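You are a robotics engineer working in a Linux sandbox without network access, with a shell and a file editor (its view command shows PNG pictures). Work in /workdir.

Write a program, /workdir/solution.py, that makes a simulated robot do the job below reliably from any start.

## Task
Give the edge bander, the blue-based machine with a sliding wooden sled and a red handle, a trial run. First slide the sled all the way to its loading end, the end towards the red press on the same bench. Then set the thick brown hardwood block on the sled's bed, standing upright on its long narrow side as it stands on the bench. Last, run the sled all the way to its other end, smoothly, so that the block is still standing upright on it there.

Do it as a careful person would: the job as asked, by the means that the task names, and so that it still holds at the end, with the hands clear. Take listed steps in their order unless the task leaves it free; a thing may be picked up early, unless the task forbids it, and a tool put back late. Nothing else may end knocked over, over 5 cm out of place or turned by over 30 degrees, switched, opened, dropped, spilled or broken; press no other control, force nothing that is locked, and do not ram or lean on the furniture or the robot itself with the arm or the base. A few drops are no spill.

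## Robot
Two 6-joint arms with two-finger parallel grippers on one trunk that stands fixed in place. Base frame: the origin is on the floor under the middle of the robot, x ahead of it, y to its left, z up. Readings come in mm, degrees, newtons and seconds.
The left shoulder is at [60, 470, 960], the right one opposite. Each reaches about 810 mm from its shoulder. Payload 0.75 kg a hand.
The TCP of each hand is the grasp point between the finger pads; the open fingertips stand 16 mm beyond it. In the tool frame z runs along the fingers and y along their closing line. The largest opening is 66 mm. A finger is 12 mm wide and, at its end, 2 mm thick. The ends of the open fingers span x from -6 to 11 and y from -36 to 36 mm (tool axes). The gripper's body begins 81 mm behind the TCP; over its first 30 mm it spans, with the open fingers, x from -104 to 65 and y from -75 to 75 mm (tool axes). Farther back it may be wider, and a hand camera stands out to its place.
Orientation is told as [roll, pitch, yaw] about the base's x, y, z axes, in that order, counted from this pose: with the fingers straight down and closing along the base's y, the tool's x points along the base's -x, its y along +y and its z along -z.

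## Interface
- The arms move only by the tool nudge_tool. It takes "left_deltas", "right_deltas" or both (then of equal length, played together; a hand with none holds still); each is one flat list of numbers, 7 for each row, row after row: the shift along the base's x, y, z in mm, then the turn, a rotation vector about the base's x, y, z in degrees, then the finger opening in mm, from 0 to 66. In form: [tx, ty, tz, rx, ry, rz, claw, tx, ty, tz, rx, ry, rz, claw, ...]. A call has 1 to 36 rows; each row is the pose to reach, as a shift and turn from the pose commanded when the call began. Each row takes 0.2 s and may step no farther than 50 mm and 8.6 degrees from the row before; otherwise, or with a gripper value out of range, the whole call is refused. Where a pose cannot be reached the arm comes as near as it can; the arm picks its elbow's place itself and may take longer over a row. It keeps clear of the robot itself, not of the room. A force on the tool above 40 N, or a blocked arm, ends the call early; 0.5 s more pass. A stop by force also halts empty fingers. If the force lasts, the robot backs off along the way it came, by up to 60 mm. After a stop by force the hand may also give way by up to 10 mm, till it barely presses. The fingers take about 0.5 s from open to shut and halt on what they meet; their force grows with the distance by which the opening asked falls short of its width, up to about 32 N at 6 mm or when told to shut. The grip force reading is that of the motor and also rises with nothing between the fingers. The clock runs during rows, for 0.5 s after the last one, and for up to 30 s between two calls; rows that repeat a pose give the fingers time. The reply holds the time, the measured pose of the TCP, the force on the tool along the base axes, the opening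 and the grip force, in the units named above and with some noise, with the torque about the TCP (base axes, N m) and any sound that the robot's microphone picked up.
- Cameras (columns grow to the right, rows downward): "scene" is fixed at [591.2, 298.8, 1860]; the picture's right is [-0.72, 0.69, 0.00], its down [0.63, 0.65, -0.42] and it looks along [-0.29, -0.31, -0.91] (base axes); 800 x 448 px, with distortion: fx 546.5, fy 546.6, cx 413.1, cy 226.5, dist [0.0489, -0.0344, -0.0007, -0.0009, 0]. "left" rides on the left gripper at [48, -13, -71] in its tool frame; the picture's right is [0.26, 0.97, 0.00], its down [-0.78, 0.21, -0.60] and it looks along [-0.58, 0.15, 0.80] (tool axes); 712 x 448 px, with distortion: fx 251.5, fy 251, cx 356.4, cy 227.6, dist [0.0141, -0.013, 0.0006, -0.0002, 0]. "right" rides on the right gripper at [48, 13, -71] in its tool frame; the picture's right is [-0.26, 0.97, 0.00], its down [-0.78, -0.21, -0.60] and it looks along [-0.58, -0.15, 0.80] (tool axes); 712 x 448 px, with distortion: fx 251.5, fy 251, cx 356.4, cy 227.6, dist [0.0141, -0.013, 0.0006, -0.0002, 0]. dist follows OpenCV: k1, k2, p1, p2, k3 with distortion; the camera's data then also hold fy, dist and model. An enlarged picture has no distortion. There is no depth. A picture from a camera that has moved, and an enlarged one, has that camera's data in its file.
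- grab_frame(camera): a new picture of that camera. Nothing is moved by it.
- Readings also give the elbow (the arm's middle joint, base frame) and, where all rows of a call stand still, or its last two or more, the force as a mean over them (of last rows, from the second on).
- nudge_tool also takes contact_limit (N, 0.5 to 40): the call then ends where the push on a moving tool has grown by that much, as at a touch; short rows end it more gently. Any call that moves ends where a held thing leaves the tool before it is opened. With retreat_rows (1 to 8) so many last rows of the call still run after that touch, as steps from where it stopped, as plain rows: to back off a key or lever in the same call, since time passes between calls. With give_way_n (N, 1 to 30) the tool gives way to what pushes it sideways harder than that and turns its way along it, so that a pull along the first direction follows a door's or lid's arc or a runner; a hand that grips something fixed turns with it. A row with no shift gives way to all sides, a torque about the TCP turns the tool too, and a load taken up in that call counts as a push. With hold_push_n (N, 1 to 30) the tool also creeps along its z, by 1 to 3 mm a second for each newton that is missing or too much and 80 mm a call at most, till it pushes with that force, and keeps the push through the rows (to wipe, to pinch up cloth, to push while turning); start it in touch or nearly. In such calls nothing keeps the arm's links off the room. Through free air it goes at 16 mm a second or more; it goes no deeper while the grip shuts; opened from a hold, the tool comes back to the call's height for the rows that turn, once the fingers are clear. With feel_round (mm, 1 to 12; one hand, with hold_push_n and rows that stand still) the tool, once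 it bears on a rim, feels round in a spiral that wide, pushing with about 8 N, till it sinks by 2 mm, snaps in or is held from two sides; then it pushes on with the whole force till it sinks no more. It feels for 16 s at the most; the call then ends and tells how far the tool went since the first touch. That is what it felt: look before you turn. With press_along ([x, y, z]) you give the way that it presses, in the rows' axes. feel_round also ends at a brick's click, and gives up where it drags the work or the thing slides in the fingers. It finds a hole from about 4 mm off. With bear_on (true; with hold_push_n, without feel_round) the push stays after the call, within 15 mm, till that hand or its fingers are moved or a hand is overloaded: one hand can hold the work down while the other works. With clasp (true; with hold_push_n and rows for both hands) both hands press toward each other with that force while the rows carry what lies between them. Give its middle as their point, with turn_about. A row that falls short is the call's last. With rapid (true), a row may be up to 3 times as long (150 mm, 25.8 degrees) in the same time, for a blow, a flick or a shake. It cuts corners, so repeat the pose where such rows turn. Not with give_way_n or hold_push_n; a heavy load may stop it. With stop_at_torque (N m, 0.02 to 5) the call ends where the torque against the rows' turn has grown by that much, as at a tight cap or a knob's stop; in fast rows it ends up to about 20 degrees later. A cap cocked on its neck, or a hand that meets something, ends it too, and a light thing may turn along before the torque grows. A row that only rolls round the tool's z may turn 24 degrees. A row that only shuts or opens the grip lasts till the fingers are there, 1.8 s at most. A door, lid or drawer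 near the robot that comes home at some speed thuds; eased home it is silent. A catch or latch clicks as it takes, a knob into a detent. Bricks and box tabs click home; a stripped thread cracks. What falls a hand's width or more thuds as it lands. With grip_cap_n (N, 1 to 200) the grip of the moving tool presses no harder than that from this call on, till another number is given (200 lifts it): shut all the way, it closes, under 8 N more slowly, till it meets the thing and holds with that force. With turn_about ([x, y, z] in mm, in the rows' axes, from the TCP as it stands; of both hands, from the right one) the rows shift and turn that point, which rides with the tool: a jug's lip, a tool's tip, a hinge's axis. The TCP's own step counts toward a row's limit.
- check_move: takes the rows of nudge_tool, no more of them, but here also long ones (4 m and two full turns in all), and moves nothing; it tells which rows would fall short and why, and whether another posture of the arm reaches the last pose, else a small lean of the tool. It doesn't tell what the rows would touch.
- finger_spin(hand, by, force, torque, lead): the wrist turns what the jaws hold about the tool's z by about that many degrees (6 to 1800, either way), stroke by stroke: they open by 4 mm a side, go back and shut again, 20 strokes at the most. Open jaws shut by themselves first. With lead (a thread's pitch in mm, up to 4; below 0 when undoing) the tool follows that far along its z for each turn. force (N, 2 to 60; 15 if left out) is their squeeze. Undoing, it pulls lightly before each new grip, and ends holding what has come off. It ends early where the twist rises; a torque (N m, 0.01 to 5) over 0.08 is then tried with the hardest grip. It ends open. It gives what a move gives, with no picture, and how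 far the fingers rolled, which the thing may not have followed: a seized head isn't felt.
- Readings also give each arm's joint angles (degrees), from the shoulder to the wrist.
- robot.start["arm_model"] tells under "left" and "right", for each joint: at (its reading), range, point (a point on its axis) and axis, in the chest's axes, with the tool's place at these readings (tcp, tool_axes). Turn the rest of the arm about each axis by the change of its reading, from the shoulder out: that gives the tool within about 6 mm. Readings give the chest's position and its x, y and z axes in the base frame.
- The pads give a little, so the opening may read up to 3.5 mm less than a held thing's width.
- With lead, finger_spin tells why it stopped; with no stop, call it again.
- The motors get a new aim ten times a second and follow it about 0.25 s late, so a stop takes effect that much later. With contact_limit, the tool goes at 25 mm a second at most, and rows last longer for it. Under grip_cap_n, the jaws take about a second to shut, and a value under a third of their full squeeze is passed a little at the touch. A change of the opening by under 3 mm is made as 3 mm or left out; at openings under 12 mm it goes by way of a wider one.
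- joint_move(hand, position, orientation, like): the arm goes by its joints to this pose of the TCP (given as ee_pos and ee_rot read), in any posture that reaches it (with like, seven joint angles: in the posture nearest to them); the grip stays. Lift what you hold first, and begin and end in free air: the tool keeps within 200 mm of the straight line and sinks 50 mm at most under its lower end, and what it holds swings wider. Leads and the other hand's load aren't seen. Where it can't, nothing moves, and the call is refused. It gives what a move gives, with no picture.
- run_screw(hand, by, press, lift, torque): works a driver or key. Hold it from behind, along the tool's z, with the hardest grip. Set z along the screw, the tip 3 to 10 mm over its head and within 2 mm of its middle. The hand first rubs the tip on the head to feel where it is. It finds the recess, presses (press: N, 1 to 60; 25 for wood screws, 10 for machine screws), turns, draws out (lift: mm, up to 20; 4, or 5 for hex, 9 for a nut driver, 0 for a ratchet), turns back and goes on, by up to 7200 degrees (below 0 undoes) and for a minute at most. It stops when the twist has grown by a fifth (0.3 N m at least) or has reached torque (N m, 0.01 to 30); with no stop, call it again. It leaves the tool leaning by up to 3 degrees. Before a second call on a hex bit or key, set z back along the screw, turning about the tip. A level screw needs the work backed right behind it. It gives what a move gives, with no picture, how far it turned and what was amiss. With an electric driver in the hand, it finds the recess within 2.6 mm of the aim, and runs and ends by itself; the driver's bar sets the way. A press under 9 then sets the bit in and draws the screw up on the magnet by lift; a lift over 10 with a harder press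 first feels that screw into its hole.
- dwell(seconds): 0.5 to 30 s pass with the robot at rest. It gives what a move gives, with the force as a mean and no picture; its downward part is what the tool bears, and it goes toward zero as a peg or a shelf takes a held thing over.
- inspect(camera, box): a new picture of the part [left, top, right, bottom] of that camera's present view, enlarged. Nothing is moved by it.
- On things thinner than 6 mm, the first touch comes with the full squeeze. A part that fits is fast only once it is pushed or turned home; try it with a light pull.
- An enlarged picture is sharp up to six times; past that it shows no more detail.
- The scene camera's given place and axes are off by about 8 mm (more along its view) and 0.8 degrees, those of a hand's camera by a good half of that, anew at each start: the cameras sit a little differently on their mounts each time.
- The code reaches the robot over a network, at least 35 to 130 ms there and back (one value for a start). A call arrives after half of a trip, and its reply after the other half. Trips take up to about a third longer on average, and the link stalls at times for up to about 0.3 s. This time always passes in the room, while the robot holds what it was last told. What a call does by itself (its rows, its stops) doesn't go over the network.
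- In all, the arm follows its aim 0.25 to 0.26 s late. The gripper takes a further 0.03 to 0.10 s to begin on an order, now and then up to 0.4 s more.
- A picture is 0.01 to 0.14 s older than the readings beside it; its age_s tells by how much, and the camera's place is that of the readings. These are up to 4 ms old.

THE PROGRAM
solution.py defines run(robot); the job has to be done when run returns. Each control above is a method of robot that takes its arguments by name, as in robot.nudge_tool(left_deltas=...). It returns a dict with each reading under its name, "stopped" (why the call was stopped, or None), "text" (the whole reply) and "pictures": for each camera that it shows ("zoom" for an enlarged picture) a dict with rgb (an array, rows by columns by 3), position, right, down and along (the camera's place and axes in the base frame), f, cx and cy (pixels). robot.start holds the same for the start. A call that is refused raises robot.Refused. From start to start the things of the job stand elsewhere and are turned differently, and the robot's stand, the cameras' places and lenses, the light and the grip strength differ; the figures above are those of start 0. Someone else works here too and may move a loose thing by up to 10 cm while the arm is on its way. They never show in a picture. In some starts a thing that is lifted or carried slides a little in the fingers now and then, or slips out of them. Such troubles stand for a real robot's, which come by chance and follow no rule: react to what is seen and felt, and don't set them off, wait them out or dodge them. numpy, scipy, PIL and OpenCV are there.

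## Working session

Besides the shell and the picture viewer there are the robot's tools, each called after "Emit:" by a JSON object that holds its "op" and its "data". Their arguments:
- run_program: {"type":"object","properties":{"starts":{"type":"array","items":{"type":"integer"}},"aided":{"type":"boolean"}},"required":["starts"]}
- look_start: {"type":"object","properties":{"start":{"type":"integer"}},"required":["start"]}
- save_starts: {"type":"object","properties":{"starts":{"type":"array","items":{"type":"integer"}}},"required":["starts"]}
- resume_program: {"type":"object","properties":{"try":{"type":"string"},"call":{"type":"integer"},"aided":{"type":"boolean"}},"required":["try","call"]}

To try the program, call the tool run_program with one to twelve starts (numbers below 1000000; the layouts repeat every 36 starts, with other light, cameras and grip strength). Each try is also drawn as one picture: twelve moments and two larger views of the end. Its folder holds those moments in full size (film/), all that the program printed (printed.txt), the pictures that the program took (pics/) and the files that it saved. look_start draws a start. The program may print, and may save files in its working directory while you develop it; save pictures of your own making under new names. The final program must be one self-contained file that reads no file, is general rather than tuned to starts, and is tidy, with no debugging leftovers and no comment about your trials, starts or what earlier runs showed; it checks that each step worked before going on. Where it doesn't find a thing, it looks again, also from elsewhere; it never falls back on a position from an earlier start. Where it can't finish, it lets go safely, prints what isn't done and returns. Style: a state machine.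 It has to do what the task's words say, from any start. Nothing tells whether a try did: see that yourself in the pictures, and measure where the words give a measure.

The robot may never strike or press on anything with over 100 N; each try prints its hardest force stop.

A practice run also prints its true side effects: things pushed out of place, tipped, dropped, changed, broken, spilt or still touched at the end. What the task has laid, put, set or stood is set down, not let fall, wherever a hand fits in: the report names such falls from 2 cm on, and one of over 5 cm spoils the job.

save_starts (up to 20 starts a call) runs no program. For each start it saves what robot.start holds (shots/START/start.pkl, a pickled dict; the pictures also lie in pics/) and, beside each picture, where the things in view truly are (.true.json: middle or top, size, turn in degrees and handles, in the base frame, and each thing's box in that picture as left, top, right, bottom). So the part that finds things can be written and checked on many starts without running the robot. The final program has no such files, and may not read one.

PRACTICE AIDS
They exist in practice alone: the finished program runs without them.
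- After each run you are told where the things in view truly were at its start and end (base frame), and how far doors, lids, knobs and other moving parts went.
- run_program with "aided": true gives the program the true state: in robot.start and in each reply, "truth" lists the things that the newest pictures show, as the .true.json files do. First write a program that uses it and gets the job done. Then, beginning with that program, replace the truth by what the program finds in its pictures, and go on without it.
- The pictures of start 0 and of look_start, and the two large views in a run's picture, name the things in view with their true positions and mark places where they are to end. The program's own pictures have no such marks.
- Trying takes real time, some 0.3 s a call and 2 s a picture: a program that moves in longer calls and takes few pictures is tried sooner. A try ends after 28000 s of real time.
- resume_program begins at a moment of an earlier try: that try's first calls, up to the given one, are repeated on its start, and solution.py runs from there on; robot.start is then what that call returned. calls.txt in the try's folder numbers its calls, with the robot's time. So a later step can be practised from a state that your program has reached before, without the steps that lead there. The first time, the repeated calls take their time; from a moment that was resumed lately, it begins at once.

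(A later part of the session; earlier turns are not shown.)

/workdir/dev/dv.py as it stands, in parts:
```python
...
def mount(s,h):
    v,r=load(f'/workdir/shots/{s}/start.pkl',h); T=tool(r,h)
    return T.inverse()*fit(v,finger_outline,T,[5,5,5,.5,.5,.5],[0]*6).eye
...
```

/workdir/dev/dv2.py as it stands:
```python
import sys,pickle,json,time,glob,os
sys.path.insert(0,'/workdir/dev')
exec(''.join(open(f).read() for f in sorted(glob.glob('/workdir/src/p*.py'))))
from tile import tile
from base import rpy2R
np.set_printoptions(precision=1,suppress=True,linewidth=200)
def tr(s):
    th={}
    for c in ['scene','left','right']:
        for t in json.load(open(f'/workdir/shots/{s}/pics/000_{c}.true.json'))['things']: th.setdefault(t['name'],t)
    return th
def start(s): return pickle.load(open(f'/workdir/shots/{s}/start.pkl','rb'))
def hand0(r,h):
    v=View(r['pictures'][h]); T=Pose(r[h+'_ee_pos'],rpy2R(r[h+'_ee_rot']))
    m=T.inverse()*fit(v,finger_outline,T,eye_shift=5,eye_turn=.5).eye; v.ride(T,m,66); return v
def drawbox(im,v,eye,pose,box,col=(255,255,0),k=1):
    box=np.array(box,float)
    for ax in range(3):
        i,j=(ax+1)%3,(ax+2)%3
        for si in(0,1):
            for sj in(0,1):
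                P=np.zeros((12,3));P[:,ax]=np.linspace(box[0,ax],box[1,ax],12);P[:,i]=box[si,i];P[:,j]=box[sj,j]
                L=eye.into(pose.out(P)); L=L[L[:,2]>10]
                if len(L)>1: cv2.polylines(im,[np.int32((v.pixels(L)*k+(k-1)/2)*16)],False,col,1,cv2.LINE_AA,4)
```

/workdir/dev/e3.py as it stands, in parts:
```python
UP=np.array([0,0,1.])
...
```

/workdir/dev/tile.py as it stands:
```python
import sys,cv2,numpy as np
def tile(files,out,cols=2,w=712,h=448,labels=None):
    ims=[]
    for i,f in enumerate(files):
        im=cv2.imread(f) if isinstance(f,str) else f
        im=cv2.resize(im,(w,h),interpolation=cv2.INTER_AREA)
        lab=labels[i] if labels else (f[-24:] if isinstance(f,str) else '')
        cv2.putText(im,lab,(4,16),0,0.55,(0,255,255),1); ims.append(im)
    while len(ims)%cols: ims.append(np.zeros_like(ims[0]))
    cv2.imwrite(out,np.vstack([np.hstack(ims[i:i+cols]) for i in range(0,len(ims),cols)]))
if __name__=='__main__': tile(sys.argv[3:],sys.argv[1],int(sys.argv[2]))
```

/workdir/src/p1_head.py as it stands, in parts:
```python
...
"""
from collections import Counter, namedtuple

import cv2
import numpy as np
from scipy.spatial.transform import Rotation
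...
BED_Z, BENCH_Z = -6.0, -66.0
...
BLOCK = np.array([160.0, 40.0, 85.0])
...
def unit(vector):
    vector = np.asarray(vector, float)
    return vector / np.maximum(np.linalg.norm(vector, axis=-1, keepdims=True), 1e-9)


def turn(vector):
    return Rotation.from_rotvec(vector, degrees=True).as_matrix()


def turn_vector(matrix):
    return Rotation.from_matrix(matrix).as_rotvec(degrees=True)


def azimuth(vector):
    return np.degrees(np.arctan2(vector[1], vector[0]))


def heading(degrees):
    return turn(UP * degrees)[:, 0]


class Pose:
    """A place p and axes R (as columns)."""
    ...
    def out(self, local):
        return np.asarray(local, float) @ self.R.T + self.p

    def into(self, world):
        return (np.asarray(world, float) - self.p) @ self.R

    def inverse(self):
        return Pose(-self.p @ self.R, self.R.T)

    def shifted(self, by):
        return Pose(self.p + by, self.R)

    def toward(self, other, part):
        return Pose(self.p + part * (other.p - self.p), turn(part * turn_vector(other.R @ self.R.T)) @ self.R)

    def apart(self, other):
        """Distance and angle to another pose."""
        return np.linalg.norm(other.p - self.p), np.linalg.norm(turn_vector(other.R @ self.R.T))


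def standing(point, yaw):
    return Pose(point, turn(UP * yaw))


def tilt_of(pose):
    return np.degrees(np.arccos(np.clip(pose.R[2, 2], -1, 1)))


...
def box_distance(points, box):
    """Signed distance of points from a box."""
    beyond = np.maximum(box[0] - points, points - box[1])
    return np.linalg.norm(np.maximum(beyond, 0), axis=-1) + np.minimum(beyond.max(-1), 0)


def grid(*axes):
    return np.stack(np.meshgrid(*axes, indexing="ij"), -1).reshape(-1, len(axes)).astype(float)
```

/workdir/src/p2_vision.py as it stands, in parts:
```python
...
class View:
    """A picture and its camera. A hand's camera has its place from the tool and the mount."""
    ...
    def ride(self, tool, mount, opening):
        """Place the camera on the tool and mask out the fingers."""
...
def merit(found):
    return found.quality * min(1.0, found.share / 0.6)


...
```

View /workdir/dev/t.png

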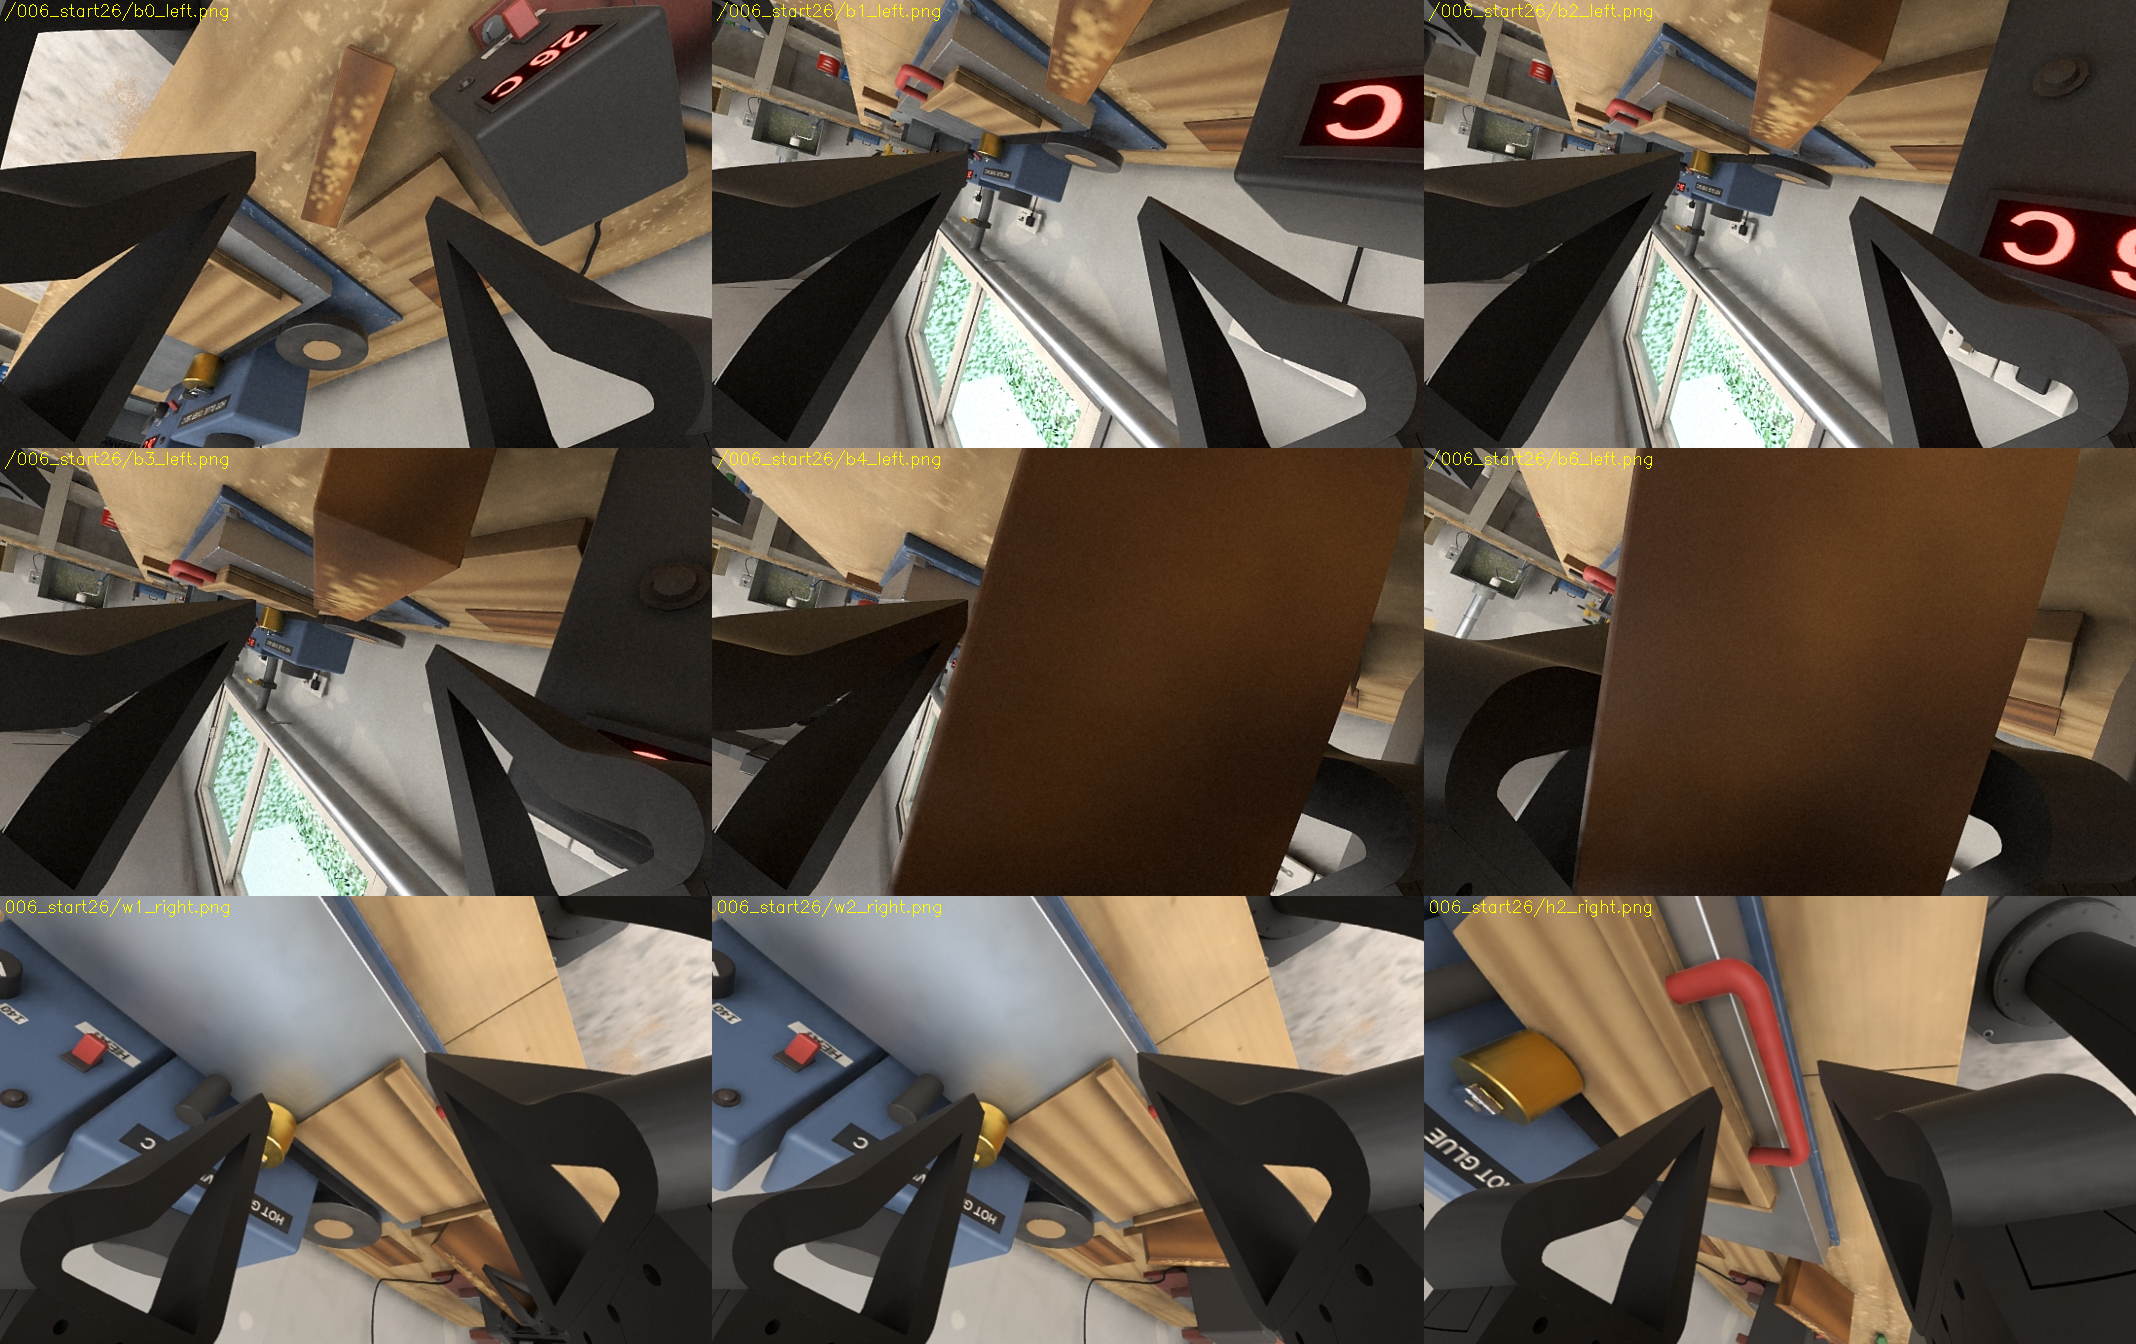

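```bash
cd /workdir; cat > src/p3_arm.py <<'E'

# ---------------------------------------------------------------- arms

# The hand as balls in the tool's frame (x, y, z, radius): fingers, rail, camera, bracket, wrist.
HAND_BALLS = np.vstack([
    [[x, side * y, z, r] for side in (1, -1) for x, y, z, r in (
        (4, 34, 12, 5), (2, 40, -20, 15), (0, 48, -55, 24), (0, 45, -98, 28), (55, 14, -81, 14),
        (20, 70, -86, 6), (-20, 70, -86, 6), (20, 70, -110, 6), (-20, 70, -110, 6))],
    [[0, 0, -105, 24], [-45, 0, -103, 22], [-80, 0, -103, 26], [0, 0, -150, 40], [0, 0, -200, 42]]])
# The robot's own table and shoulder posts, in the chest's frame.
BODY_BOXES = np.array([[[-200, -570, -150], [190, 570, -70]],
                       [[-10, 400, -70], [130, 540, 40]], [[-10, -540, -70], [130, -400, 40]]])
ROW_TIME, MOST_ROWS = 0.2, 34
MM_PER_DEGREE = 4.6
REACH_RESERVE = 12.0


def leaning(toward, lean):
    """Tool axes with the camera's side towards an azimuth, and the wrist leaning that way."""
    return turn(UP * toward) @ turn(ALONG * lean) @ np.diag([1.0, -1.0, -1.0])


class Path:
    """Straight legs through poses. Turning counts as length too."""

    def __init__(self, stops):
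        self.stops = stops
        legs = [a.apart(b) for a, b in zip(stops, stops[1:])]
        self.marks = np.cumsum([0] + [max(mm, degrees * MM_PER_DEGREE, 1e-3) for mm, degrees in legs])
        self.length = self.marks[-1]

    def at(self, length):
        leg = min(np.searchsorted(self.marks, length, "right"), len(self.stops) - 1) - 1
        return self.stops[leg].toward(self.stops[leg + 1], (length - self.marks[leg]) / np.diff(self.marks)[leg])

    def samples(self, spacing):
        return [self.at(length) for length in np.union1d(np.arange(0, self.length, spacing), self.marks)]


class Kinematics:
    """An arm's joints, after the robot's own model."""

    def __init__(self, model, chest):
        self.real = np.linalg.norm(model["axis"], axis=1) > 0.5
        self.rest, self.range = np.array(model["at"])[self.real], np.array(model["range"])[self.real]
        self.axes, self.points = unit(model["axis"])[self.real] @ chest.R.T, chest.out(model["point"])[self.real]
        self.tool = chest * Pose(model["tcp"], Rotation.from_matrix(np.transpose(model["tool_axes"])).as_matrix())
        self.shoulder, elbow, wrist = self.points[[1, 2, 4]]
        self.span = np.linalg.norm(elbow - self.shoulder) + np.linalg.norm(wrist - elbow)
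        self.wrist = self.tool.into(wrist)

    def forward(self, angles):
        """The tool, and a point on and the direction of each joint's axis."""
        R, p, points, axes = np.eye(3), np.zeros(3), [], []
        for axis, point, angle in zip(self.axes, self.points, np.radians(angles - self.rest)):
            points.append(R @ point + p)
            axes.append(R @ axis)
            R = R @ cv2.Rodrigues(axis * angle)[0]
            p = points[-1] - R @ point
        return Pose(p, R) * self.tool, np.array(points), np.array(axes)

    def reserve(self, pose):
        """How much farther the arm could stretch."""
        return self.span - np.linalg.norm(pose.out(self.wrist) - self.shoulder)

    def solve(self, pose, angles):
        """The joint angles for a pose, from nearby ones; None where it is out of reach."""
        for _ in range(25):
            tool, points, axes = self.forward(angles)
            miss = np.r_[pose.p - tool.p, 200 * cv2.Rodrigues(pose.R @ tool.R.T)[0].ravel()]
            if np.linalg.norm(miss) < 1.5:
                return angles
            slopes = np.vstack([np.cross(axes, tool.p - points).T, 200 * axes.T])
            change = np.degrees(slopes.T @ np.linalg.solve(slopes @ slopes.T + 25 * np.eye(6), miss))
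            angles = np.clip(angles + change * min(1, 20 / np.abs(change).max()), self.range[:, 0] + 3, self.range[:, 1] - 3)
        return None

    def balls(self, angles):
        """Hand and forearm as balls in the base frame."""
        tool, points, _ = self.forward(angles)
        forearm = np.linspace(points[4], points[2], 6)[1:]
        return np.vstack([np.c_[tool.out(HAND_BALLS[:, :3]), HAND_BALLS[:, 3]], np.c_[forearm, np.full(5, 38)]])


class Arm:
    """One arm with its camera. Its aim is the commanded pose, which the soft joints trail."""

    def __init__(self, robot, name, readings):
        self.robot, self.name, self.readings = robot, name, readings
        self.chest = Pose(readings["chest position"], np.transpose(readings["chest axes"]))
        self.joints = Kinematics(readings["arm_model"][name], self.chest)
        self.aim, self.opening = self.pose, OPEN
        view = View(readings["pictures"][name])
        self.told_mount = self.pose.inverse() * view.eye
        fingers = fit(view, finger_outline, self.pose, eye_shift=5, eye_turn=0.5)
        self.mount = self.pose.inverse() * fingers.eye if merit(fingers) > 0.6 else self.told_mount

    def reading(self, what):
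        return np.array(self.readings[f"{self.name}_{what}"], float)

    @property
    def pose(self):
        axes = Rotation.from_euler("xyz", self.reading("ee_rot"), degrees=True).as_matrix() @ np.diag([-1.0, 1.0, -1.0])
        return Pose(self.reading("ee_pos"), axes)

    @property
    def angles(self):
        return self.reading("joint angles")[self.joints.real]

    def look(self):
        view = View(self.robot.grab_frame(camera=self.name)["pictures"][self.name])
        view.ride(view.eye * self.told_mount.inverse(), self.mount, float(self.reading("width")))
        return view

    def viewpoint(self, target, side, rise, distance, lean):
        """The tool pose that puts the camera at this azimuth, elevation and distance from the target."""
        axes = leaning(side, lean)
        axes = turn(UP * (side - azimuth(-axes @ self.mount.R[:, 2]))) @ axes
        eye = target + distance * (np.cos(np.radians(rise)) * heading(side) + np.sin(np.radians(rise)) * UP)
        return Pose(eye - axes @ self.mount.p, axes)

    def rows(self, poses):
        rows = [np.r_[pose.p - self.aim.p, turn_vector(pose.R @ self.aim.R.T), self.opening] for pose in poses]
        return {f"{self.name}_deltas": np.concatenate(rows).tolist()}

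    def play(self, poses):
        """One row for each pose; False where the arm was stopped or fell short."""
        reply = self.robot.nudge_tool(**self.rows(poses))
        self.readings.update(reply)
        mm, degrees = self.pose.apart(poses[-1])
        arrived = not reply["stopped"] and mm < 40 and degrees < 10
        self.aim = poses[-1] if arrived else self.pose
        return arrived

    def can_follow(self, stops):
        poses = Path([self.aim] + stops)
        poses = poses.samples(max(40, poses.length / (MOST_ROWS - len(stops))))[1:]
        return "would fall short" not in self.robot.check_move(**self.rows(poses))["text"]

    def glide(self, stops, speed=150):
        """Through the stops, easing in and out."""
        path, step = Path([self.aim] + stops), speed * ROW_TIME
        calls = int(np.ceil(path.length / min(step * (MOST_ROWS - 3), 120 * MM_PER_DEGREE)))
        count = int(np.ceil(path.length / calls / step)) + 3
        pace = np.minimum(1, np.minimum(np.arange(count) + 0.5, count - 0.5 - np.arange(count)) / 3)
        parts = np.r_[np.cumsum(pace) / pace.sum(), 1]
        return all(self.play([path.at(path.length * (call + part) / calls) for part in parts]) for call in range(calls))

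    def with_lag(self, pose):
        """The aim that brings the tool to a pose if it goes on trailing as it does now."""
        now = self.pose
        return Pose(pose.p + self.aim.p - now.p, self.aim.R @ now.R.T @ pose.R)

    def settle(self, pose, within=4, speed=40):
        for _ in range(3):
            mm, degrees = self.pose.apart(pose)
            if mm < within and degrees < 3:
                break
            if not self.glide([self.with_lag(pose)], speed):
                return False
        return True

    def creep(self, way, most):
        """Small steps until the tool stalls against something; False if it went on by the most."""
        trail = [self.pose.p @ way]
        while trail[-1] - trail[0] < most:
            moved = self.play([self.aim.shifted(way * mm) for mm in (1, 2, 3, 3)])
            trail.append(self.pose.p @ way)
            pressing = -self.reading("contact_force") @ way > 32
            if not moved or pressing or len(trail) > 3 and trail[-1] - trail[-4] < 4:
                return True
        return False

    def set_fingers(self, opening):
        """Opens or shuts on the spot; the width that is then read."""
        self.opening = opening
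        self.play([self.aim] * 4)
        return float(self.reading("width"))
E
cat > dev/t_kin.py <<'E'
from dv2 import *
r=start(26); a=Arm(None,'left',dict(r)); print(a.joints.span,a.joints.forward(a.angles)[0].apart(a.pose),a.mount.p)
t=time.time(); q=a.angles
P=Path([a.pose,Pose([400,250,1000],leaning(100,50)),Pose([540,-20,1020],leaning(90,62))]).samples(30)
for p in P:
    q=a.joints.solve(p,q); print(p.p,q,round(a.joints.reserve(p)))
    if q is None: break
print(time.time()-t,len(P))
E
cd dev; OMP_NUM_THREADS=1 python3 t_kin.py; grep -h -i "check\|short" ../runs/00*/printed.txt | head -5
```

```text
605.856073695049 (np.float64(0.4895202778281623), np.float64(0.05617884118224434)) [ 46.3  -8.3 -67.5]
[ 287.8   39.8 1074. ] [ 62.1  30.2  43.5   0.  107.2  62. ] 24
[ 295.7   54.6 1068.8] [60.9 23.3 55.9 -1.3 98.  55.4] 45
[ 303.6   69.4 1063.6] [59.5 17.7 65.8 -2.  90.  48.8] 67
[ 311.5   84.2 1058.4] [57.8 12.8 74.3 -2.1 82.4 42. ] 89
[ 319.4   99.1 1053.1] [55.7  8.4 81.8 -1.6 75.3 34.7] 111
[ 327.3  113.9 1047.9] [53.2  4.5 88.7 -0.2 68.5 26.7] 133
[ 335.2  128.7 1042.7] [50.2  1.1 94.8  2.2 62.2 17.6] 154
[ 343.1  143.5 1037.5] [ 46.8  -1.8 100.3   6.   56.4   7.1] 174
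[ 351.1  158.3 1032.3] [ 42.8  -4.1 105.1  11.4  51.5  -5.2] 192
[ 359.   173.1 1027.1] [ 38.4  -5.8 109.2  18.6  47.8 -19.4] 208
[ 366.9  187.9 1021.9] [ 33.5  -6.7 112.6  27.2  45.8 -35.2] 222
[ 374.8  202.7 1016.6] [ 28.4  -6.7 115.2  36.4  45.8 -51.8] 233
[ 382.7  217.6 1011.4] [ 23.3  -6.  116.9  44.9  47.7 -68. ] 240
[ 390.6  232.4 1006.2] [ 18.2  -4.3 117.8  51.9  51.2 -82.8] 244
[ 398.5  247.2 1001. ] [ 13.3  -1.9 117.8  56.9  55.8 -95.9] 244
[ 400.  250. 1000.] [ 12.5  -1.4 117.7  57.7  56.8 -98.2] 243
[ 411.2  228.5 1001.6] [ 15.3   1.6 114.3  58.9  55.7 -97.2] 228
[ 424.9  201.9 1003.6] [ 18.1   5.6 109.3  59.9  54.9 -95.9] 209
[ 438.7  175.3 1005.5] [ 20.7   9.7 104.   60.7  54.4 -94.5] 188
[ 452.5  148.7 1007.5] [ 23.   13.9  98.2  61.3  54.1 -92.9] 166
[ 466.3  122.2 1009.5] [ 25.1  18.4  91.8  61.6  54.2 -91.1] 144
[ 480.1   95.6 1011.4] [ 27.   23.1  84.8  61.5  54.6 -88.9] 120
[ 493.8   69.  1013.4] [ 28.6  28.1  76.8  61.2  55.4 -86.2] 96
[ 507.6   42.4 1015.4] [ 30.1  33.7  67.7  60.4  56.6 -83. ] 72
[ 521.4   15.9 1017.3] [ 31.5  40.1  56.6  59.2  58.3 -78.8] 47
[ 535.2  -10.7 1019.3] [ 32.7  48.4  41.7  57.1  61.3 -72.8] 21
[ 540.  -20. 1020.] [ 33.2  51.9  35.2  56.2  62.7 -70.2] 12
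0.02734231948852539 27
left hand would fall short: row 2 (row 2: the arm is stretched; short by 62.0 mm and 0.0 degrees; no clear posture reaches the last pose from here)
```

```bash
cd /workdir; cat > src/p4_plan.py <<'E'

# ---------------------------------------------------------------- planning

GRIP_OFFSET, GRIP_DEPTH = 15.0, 24.0
CARRY_GAP = 42.0
HAND_ROOM, BLOCK_ROOM = 18.0, 6.0
BLOCK_POINTS = grid(np.linspace(-1, 1, 7), (-1, 1), (-1, 0, 1)) * BLOCK / 2
# Places for the block in the machine's frame, as (x, y, yaw of the end that the wrist leans to).
BED_PLACES = ((104, 10, 90), (100, 22, 90), (106, 20, 98))
REGRIP_PLACE = (-50, 170, 90)

# block: where it stands; grip: the tool in its frame; carry: its poses in the air; target: where it is set.
Transfer = namedtuple("Transfer", "block grip carry target")


def approach(block, grip):
    """The tool's poses for a first look, a last look and the grasp."""
    grasp = block * grip
    overview = block * Pose([55, 0, 165], leaning(0, 15))
    return overview, grasp.shifted(block.R[:, 0] * 30 + UP * 62), grasp


class Workshop:
    """Where things are known to be, and clear ways among them."""

    def __init__(self, chest):
        self.chest = chest
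        self.machine = self.sled = self.press = self.block = None

    def obstacles(self):
        things = ((self.chest, BODY_BOXES), (self.machine, [*FOOT_BOXES, *TOWER_BOXES]),
                  (self.sled, [*SLED_BOXES, HANDLE_BOX]), (self.press, PRESS_BOXES))
        return [(pose, box) for pose, boxes in things if pose for box in boxes]

    def room(self, points, radii=0, with_block=False):
        """The least distance of balls from anything but the bench."""
        obstacles = self.obstacles() + [(self.block, BLOCK_BOX)] * bool(with_block and self.block)
        return min((box_distance(pose.into(points), box) - radii).min() for pose, box in obstacles)

    def arm_room(self, arm, stops, angles, with_block=False):
        """The arm's least distance from anything on its way through the stops, and its last angles."""
        balls = []
        for pose in Path(stops).samples(30)[1:]:
            angles = arm.joints.solve(pose, angles)
            if angles is None:
                return -np.inf, None
            balls.append(arm.joints.balls(angles))
        balls = np.concatenate(balls)
        over_bench = (balls[:, 2] - balls[:, 3]).min() - self.machine.p[2] - BENCH_Z if self.machine else np.inf
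        return min(over_bench, self.room(balls[:, :3], balls[:, 3], with_block)), angles

    def route(self, arm, goal):
        """The stops of a clear way for the empty hand, straight or over the top; None if there is none."""
        here, best, most = arm.pose, None, 5.0
        ways = [[goal]]
        for rise in (0, 60, 120):
            height = max(here.p[2], goal.p[2]) + rise
            first, second = (pose.shifted(UP * (height - pose.p[2])) for pose in (here, goal))
            middle = Pose((first.p + second.p) / 2, leaning(180, 10))
            ways += [[first, second, goal], [first, middle, second, goal]]
        for way in ways:
            room = self.arm_room(arm, [here] + way, arm.angles, with_block=True)[0]
            if room > most + 3 * bool(best):
                best, most = way, room
            if most > 35:
                break
        return best

    def place(self, spot, floor):
        return self.machine * standing([spot[0], spot[1], floor + BLOCK[2] / 2], spot[2])

    def carries(self, block, target):
        """Ways for the block through the air: straight, or turning where there is room."""
        height = max(block.p[2], target.p[2]) + CARRY_GAP
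        first, last = (pose.shifted(UP * (height - pose.p[2])) for pose in (block, target))
        yield [first, last]
        for spot in ((60, 190), (0, 230), (-50, 260)):
            gate = np.r_[self.machine.out([*spot, 0])[:2], height]
            yield [first, Pose(gate, block.R), last]
            yield [first, Pose(gate, block.R), Pose(gate, target.R), last]

    def transfers(self, arm, targets, leans):
        """Clear ways to take the block and set it on one of the targets, the best first."""
        options = []
        for end in (0, 180):
            block = standing(self.block.p, azimuth(self.block.R[:, 0]) + end)
            start = [arm.pose, Pose(block.p + UP * 165, leaning(180, 10))]
            for rank, target in enumerate(targets):
                grips = [Pose([GRIP_OFFSET, 0, BLOCK[2] / 2 - GRIP_DEPTH], leaning(0, lean)) for lean in leans]
                grips = [grip for grip in grips if arm.joints.reserve(target.shifted(UP * CARRY_GAP) * grip) > REACH_RESERVE]
                for grip in grips[:2]:
                    stops = approach(block, grip)
                    angles = self.arm_room(arm, start + [stops[0]], arm.angles)[1]
                    if angles is None or min(arm.joints.reserve(stop) for stop in stops) < REACH_RESERVE:
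                        continue
                    picking, angles = self.arm_room(arm, stops, angles)
                    if picking < HAND_ROOM:
                        continue
                    for carry in self.carries(block, target):
                        hand = min(picking, self.arm_room(arm, [pose * grip for pose in [block, *carry, target]], angles)[0])
                        load = self.room(np.concatenate([pose.out(BLOCK_POINTS) for pose in Path(carry).samples(20)]))
                        if hand >= HAND_ROOM and load >= BLOCK_ROOM:
                            cost = 0.3 * (180 - tilt_of(grip)) + 4 * rank + 0.02 * Path(carry).length
                            options.append((cost - min(hand, 35) - min(load, 22), Transfer(block, grip, carry, target)))
                            if load >= 20:
                                break
        return [transfer for _, transfer in sorted(options, key=lambda option: option[0])]
E
cat > dev/t_plan.py <<'E'
from dv2 import *
for s in map(int,sys.argv[1:]):
    r=start(s); th=tr(s); H=np.array(th['bander sled']['handles'][0]); B=th['hardwood block']
    a=Arm(None,'left',dict(r)); w=Workshop(a.chest); w.machine=w.sled=Pose(H+[0,120,0]); w.press=Pose(H+[92,570,-66]); w.block=standing(B['centre'],B['yaw'])
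    t=time.time(); T=w.transfers(a,[w.place(p,BED_Z) for p in BED_PLACES],range(10,70,5))
    o=f"{s:2d} H{H[:2]} B{w.machine.into(w.block.p)[:2]} yaw {B['yaw']%180:.0f} n={len(T)} {time.time()-t:.1f}s"
    def d(x):
        ang=w.arm_room(a,[a.pose,approach(x.block,x.grip)[0]],a.angles)[1]
        if ang is None: return ' ?'
        room,q=w.arm_room(a,approach(x.block,x.grip),ang)
        return f" a={azimuth(x.block.R[:,0])%360:.0f} lean {180-tilt_of(x.grip):.0f} tgt {w.machine.into(x.target.p)[:2]} via {len(x.carry)-2} room {room:.0f} q {q}"
    if T: o+=d(T[0])
    else:
        T=w.transfers(a,[w.place(REGRIP_PLACE,BENCH_Z)],range(0,30,10)); o+=' STAGE'+(d(T[0]) if T else ' NONE')
        w.block=w.place(REGRIP_PLACE,BENCH_Z); T=w.transfers(a,[w.place(p,BED_Z) for p in BED_PLACES],range(10,70,5)); o+='\n      then'+(d(T[0]) if T else ' NONE')
    print(o)
E
cd dev; export OMP_NUM_THREADS=1; python3 t_plan.py $(seq 0 17) > o1.txt & python3 t_plan.py $(seq 18 35) > o2.txt; wait; cat o1.txt o2.txt
```

```text
 0 H[392. -80.] B[-77. 307.] yaw 91 n=8 1.1s a=91 lean 25 tgt [104.  10.] via 0 room 43 q [   5.4   -9.4  134.8   30.5   55.7 -101.4]
 1 H[ 392. -130.] B[-72. 396.] yaw 96 n=8 1.1s a=96 lean 40 tgt [104.  10.] via 0 room 44 q [ -13.4   -5.7  137.8   45.6   63.1 -124.4]
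 2 H[ 392. -180.] B[ 55. 278.] yaw 4 n=6 0.4s a=184 lean 50 tgt [104.  10.] via 0 room 44 q [ 50.2  12.  120.3 -74.1  40.  111.4]
 3 H[ 342. -180.] B[-31. 228.] yaw 97 n=8 0.8s a=97 lean 35 tgt [104.  10.] via 0 room 43 q [ 36.4  -0.5 128.8  46.2  35.2 -81.4]
 4 H[ 392. -180.] B[-43. 294.] yaw 100 n=6 0.7s a=100 lean 50 tgt [104.  10.] via 0 room 44 q [  15.2    0.9  136.2   73.7   45.9 -121.1]
 5 H[ 392. -130.] B[-41. 270.] yaw 81 n=12 0.5s a=81 lean 40 tgt [104.  10.] via 0 room 44 q [  12.3    5.5  123.6   48.3   59.2 -115.6]
 6 H[ 442. -130.] B[ 16. 290.] yaw 92 n=5 0.4s a=92 lean 45 tgt [106.  20.] via 0 room 32 q [   5.    18.   107.7   53.    61.1 -112.9]
 7 H[ 392. -130.] B[-67. 186.] yaw 83 n=12 0.5s a=83 lean 40 tgt [104.  10.] via 0 room 44 q [  28.2    5.5  123.7   53.2   48.4 -104.8]
 8 H[ 392. -180.] B[ 87. 287.] yaw 69 n=1 0.3s a=249 lean 40 tgt [106.  20.] via 0 room 25 q [ 45.7  40.3  66.6 -35.7  92.  119.5]
 9 H[ 442. -130.] B[-31. 226.] yaw 72 n=9 0.4s a=72 lean 55 tgt [104.  10.] via 0 room 45 q [  11.7   24.3  103.5   58.    73.7 -125.1]
10 H[ 392. -130.] B[-20. 250.] yaw 84 n=12 0.5s a=84 lean 40 tgt [104.  10.] via 0 room 44 q [  15.     8.2  119.8   49.5   56.5 -111.2]
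11 H[ 442. -130.] B[ 53. 237.] yaw 24 n=0 0.2s STAGE a=204 lean 0 tgt [-50. 170.] via 2 room 23 q [30.6 29.7 75.9  0.  74.4 54.5]
      then a=90 lean 55 tgt [104.  10.] via 0 room 30 q [  21.6   15.9  117.6   74.6   52.1 -121.4]
12 H[ 392. -130.] B[-67. 361.] yaw 79 n=12 0.5s a=79 lean 40 tgt [104.  10.] via 0 room 44 q [  -4.2    1.1  129.5   41.8   68.2 -128. ]
13 H[ 442. -130.] B[-29. 288.] yaw 70 n=11 0.5s a=70 lean 50 tgt [100.  22.] via 0 room 33 q [   4.7   22.2  103.8   49.1   77.6 -126.9]
14 H[ 442. -180.] B[-37. 211.] yaw 50 n=3 0.7s a=50 lean 60 tgt [106.  20.] via 0 room 30 q [  20.6   39.    80.    54.7   90.5 -124.4]
15 H[ 342. -180.] B[ 83. 343.] yaw 65 n=6 0.4s a=245 lean 35 tgt [104.  10.] via 0 room 43 q [ 44.5  22.5  95.4 -33.6  77.6 121.4]
16 H[392. -80.] B[-39. 347.] yaw 76 n=12 0.5s a=76 lean 25 tgt [104.  10.] via 0 room 43 q [  -2.4    1.6  122.2   26.3   66.1 -119.3]
17 H[392. -80.] B[ 20. 358.] yaw 86 n=8 0.4s a=266 lean 25 tgt [104.  10.] via 0 room 43 q [ 26.4  12.8 106.7 -24.2  72.1 122.2]
18 H[ 392. -180.] B[ 44. 306.] yaw 84 n=2 0.4s a=264 lean 45 tgt [100.  22.] via 0 room 24 q [ 46.5  40.   69.4 -33.1 101.5 132.9]
19 H[ 442. -180.] B[ 14. 440.] yaw 105 n=0 0.4s STAGE NONE
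      then a=90 lean 60 tgt [106.  20.] via 0 room 30 q [  27.4   20.3  114.1   84.1   50.6 -124.9]
20 H[ 342. -180.] B[  3. 364.] yaw 126 n=6 1.4s a=126 lean 35 tgt [104.  10.] via 0 room 43 q [ 16.3 -13.8 143.4  45.4  29.3 -73.9]
21 H[ 442. -130.] B[-16. 367.] yaw 121 n=6 0.6s a=121 lean 55 tgt [104.  10.] via 0 room 45 q [  -8.2    4.6  135.3   80.2   49.9 -129. ]
22 H[ 392. -130.] B[  4. 322.] yaw 109 n=6 1.2s a=109 lean 40 tgt [104.  10.] via 0 room 44 q [   4.4    0.6  130.1   54.8   46.1 -105.1]
23 H[ 442. -130.] B[ 84. 337.] yaw 170 n=6 0.3s a=170 lean 55 tgt [104.  10.] via 0 room 45 q [  21.2    9.5  127.9 -142.5   14.9  149.8]
24 H[ 392. -130.] B[123. 288.] yaw 58 n=6 0.4s a=238 lean 40 tgt [104.  10.] via 0 room 27 q [ 39.6  33.3  79.1 -40.7  77.6 110.2]
25 H[ 392. -230.] B[ 21. 415.] yaw 102 n=0 0.2s STAGE NONE
      then a=90 lean 55 tgt [106.  20.] via 0 room 30 q [  39.4   17.   115.8   83.8   39.5 -117. ]
26 H[ 442. -180.] B[ 65. 350.] yaw 119 n=0 0.1s STAGE a=119 lean 0 tgt [-50. 170.] via 2 room 22 q [ 20.8  26.1  82.   -0.   72.  -40.3]
      then a=90 lean 60 tgt [106.  20.] via 0 room 30 q [  27.4   20.2  114.2   84.1   50.6 -124.9]
27 H[ 442. -180.] B[ 42. 243.] yaw 177 n=2 0.4s a=177 lean 60 tgt [106.  20.] via 0 room 26 q [ 49.6  19.  116.5 -96.6  39.2 126.3]
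28 H[392. -80.] B[ 31. 259.] yaw 151 n=6 0.4s a=151 lean 25 tgt [104.  10.] via 0 room 43 q [ 24.   -0.9 125.3   4.1  30.9  -8.2]
29 H[ 392. -130.] B[-29. 407.] yaw 26 n=6 0.4s a=206 lean 40 tgt [104.  10.] via 0 room 44 q [ 37.9 -11.3 143.7 -56.9  43.5 105.4]
30 H[ 342. -180.] B[ 98. 276.] yaw 138 n=6 0.3s a=138 lean 35 tgt [104.  10.] via 0 room 43 q [ 30.5   5.5 121.   19.3  20.1 -27.7]
31 H[392. -80.] B[ 54. 258.] yaw 166 n=6 0.6s a=166 lean 25 tgt [104.  10.] via 0 room 43 q [ 27.1   2.9 120.5 -10.2  32.7  20.5]
32 H[ 342. -180.] B[  9. 344.] yaw 34 n=6 0.7s a=214 lean 35 tgt [104.  10.] via 0 room 43 q [ 54.6   3.6 123.7 -41.6  59.5 112.5]
33 H[ 392. -180.] B[-37. 282.] yaw 155 n=6 0.4s a=155 lean 50 tgt [104.  10.] via 0 room 45 q [  51.1   -5.7  144.4 -105.2   20.4  123.6]
34 H[ 392. -180.] B[ 13. 266.] yaw 32 n=12 0.6s a=32 lean 50 tgt [104.  10.] via 0 room 45 q [  19.7   40.2   71.7   37.8  101.6 -132. ]
35 H[ 392. -130.] B[-27. 337.] yaw 63 n=12 0.5s a=63 lean 40 tgt [104.  10.] via 0 room 30 q [   2.4   13.2  112.4   36.8   76.8 -130.7]
```

```bash
cd /workdir; python3 - <<'E'
p='src/p4_plan.py'; s=open(p).read()
s=s.replace("REGRIP_PLACE = (-50, 170, 90)","REGRIP_PLACES = ((-50, 170, 90), (-50, 170, 270))")
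a=s.index("    def carries("); 
s=s[:a]+'''    def carries(self, block, target):
        """Ways for the block through the air, turning where there is room and as the wrist can."""
        height = max(block.p[2], target.p[2]) + CARRY_GAP
        first, last = (pose.shifted(UP * (height - pose.p[2])) for pose in (block, target))
        halfway = turn(UP * np.mean([azimuth(pose.R[:, 0]) % 360 for pose in (block, target)]))
        yield [first, Pose((first.p + last.p) / 2, halfway), last]
        for spot in ((60, 190), (0, 230), (-50, 260)):
            gate = np.r_[self.machine.out([*spot, 0])[:2], height]
            yield [first, Pose(gate, block.R), Pose((gate + last.p) / 2, halfway), last]
            yield [first, Pose(gate, block.R), Pose(gate, halfway), Pose(gate, target.R), last]

    def weigh(self, arm, block, grip, target):
        """The ways to take the block with this grip and set it on the target, with their costs."""
        stops = approach(block, grip)
        if min(arm.joints.reserve(stop) for stop in (*stops, target.shifted(UP * CARRY_GAP) * grip)) < REACH_RESERVE:
            return
        angles = self.arm_room(arm, [arm.pose, Pose(stops[0].p, leaning(180, 10)), stops[0]], arm.angles)[1]
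        picking, angles = (0, None) if angles is None else self.arm_room(arm, stops, angles)
        if picking < HAND_ROOM:
            return
        for carry in self.carries(block, target):
            hand = min(picking, self.arm_room(arm, [pose * grip for pose in (block, *carry, target)], angles)[0])
            load = self.room(np.concatenate([pose.out(BLOCK_POINTS) for pose in Path(carry).samples(20)]))
            if hand >= HAND_ROOM and load >= BLOCK_ROOM:
                effort = 0.3 * (180 - tilt_of(grip)) + 0.02 * Path(carry).length
                yield effort - min(hand, 40) - min(load, 22), Transfer(block, grip, carry, target)
                if load >= 20:
                    return

    def transfers(self, arm, spots, floor, leans):
        """Clear ways to take the block and set it on one of the spots, the best first."""
        options = []
        for end, (rank, spot), lean in product((0, 180), enumerate(spots), leans):
            block = standing(self.block.p, azimuth(self.block.R[:, 0]) + end)
            grip = Pose([GRIP_OFFSET, 0, BLOCK[2] / 2 - GRIP_DEPTH], leaning(0, lean))
            options += [(cost + 3 * rank, way) for cost, way in self.weigh(arm, block, grip, self.place(spot, floor))]
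        return [way for _, way in sorted(options, key=lambda option: option[0])]
'''
open(p,'w').write(s)
p='src/p1_head.py'; s=open(p).read()
s=s.replace("from collections import Counter, namedtuple\n","from collections import Counter, namedtuple\nfrom enum import Enum, auto\nfrom itertools import product\n")
open(p,'w').write(s)
p='dev/t_plan.py'; s=open(p).read()
s=s.replace("[w.place(p,BED_Z) for p in BED_PLACES]","BED_PLACES,BED_Z").replace("[w.place(REGRIP_PLACE,BENCH_Z)],range(0,30,10)","REGRIP_PLACES,BENCH_Z,range(0,50,10)").replace("w.place(REGRIP_PLACE,","w.place(REGRIP_PLACES[0],")
open(p,'w').write(s)
E
cd dev; export OMP_NUM_THREADS=1; python3 t_plan.py 0 6 8 11 17 18 19 25 26 27 23 14
```

```text
 0 H[392. -80.] B[-77. 307.] yaw 91 n=52 3.2s a=91 lean 25 tgt [104.  10.] via 1 room 43 q [   5.4   -9.4  134.8   30.5   55.7 -101.4]
 6 H[ 442. -130.] B[ 16. 290.] yaw 92 n=6 0.6s a=92 lean 45 tgt [106.  20.] via 1 room 32 q [   5.    18.   107.7   53.    61.1 -112.9]
 8 H[ 392. -180.] B[ 87. 287.] yaw 69 n=1 0.7s a=249 lean 40 tgt [106.  20.] via 1 room 25 q [ 45.7  40.3  66.6 -35.7  92.  119.5]
11 H[ 442. -130.] B[ 53. 237.] yaw 24 n=0 0.2s STAGE a=204 lean 0 tgt [-50. 170.] via 2 room 23 q [30.6 29.7 75.9  0.  74.4 54.5]
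      then a=90 lean 55 tgt [104.  10.] via 1 room 30 q [  21.6   15.9  117.6   74.6   52.1 -121.4]
17 H[392. -80.] B[ 20. 358.] yaw 86 n=28 2.3s a=266 lean 25 tgt [104.  10.] via 1 room 43 q [ 26.4  12.8 106.7 -24.2  72.1 122.2]
18 H[ 392. -180.] B[ 44. 306.] yaw 84 n=2 0.7s a=264 lean 45 tgt [100.  22.] via 1 room 24 q [ 46.5  40.   69.4 -33.1 101.5 132.9]
19 H[ 442. -180.] B[ 14. 440.] yaw 105 n=1 0.2s a=285 lean 60 tgt [106.  20.] via 1 room 29 q [ 31.4  43.4  71.7 -39.7 110.9 138. ]
25 H[ 392. -230.] B[ 21. 415.] yaw 102 n=0 0.3s STAGE a=282 lean 10 tgt [-50. 170.] via 1 room 24 q [ 30.5  17.5  96.3  -7.7  73.1 135.1]
      then a=90 lean 55 tgt [106.  20.] via 1 room 30 q [  39.4   17.   115.8   83.8   39.5 -117. ]
26 H[ 442. -180.] B[ 65. 350.] yaw 119 n=0 0.1s STAGE a=119 lean 0 tgt [-50. 170.] via 3 room 22 q [ 20.8  26.1  82.   -0.   72.  -40.3]
      then a=90 lean 60 tgt [106.  20.] via 1 room 30 q [  27.4   20.2  114.2   84.1   50.6 -124.9]
27 H[ 442. -180.] B[ 42. 243.] yaw 177 n=2 0.2s a=177 lean 60 tgt [106.  20.] via 1 room 26 q [ 49.6  19.  116.5 -96.6  39.2 126.3]
23 H[ 442. -130.] B[ 84. 337.] yaw 170 n=9 0.7s a=170 lean 55 tgt [104.  10.] via 1 room 45 q [  21.2    9.5  127.9 -142.5   14.9  149.8]
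14 H[ 442. -180.] B[-37. 211.] yaw 50 n=3 0.7s a=50 lean 60 tgt [106.  20.] via 1 room 30 q [  20.6   39.    80.    54.7   90.5 -124.4]
```

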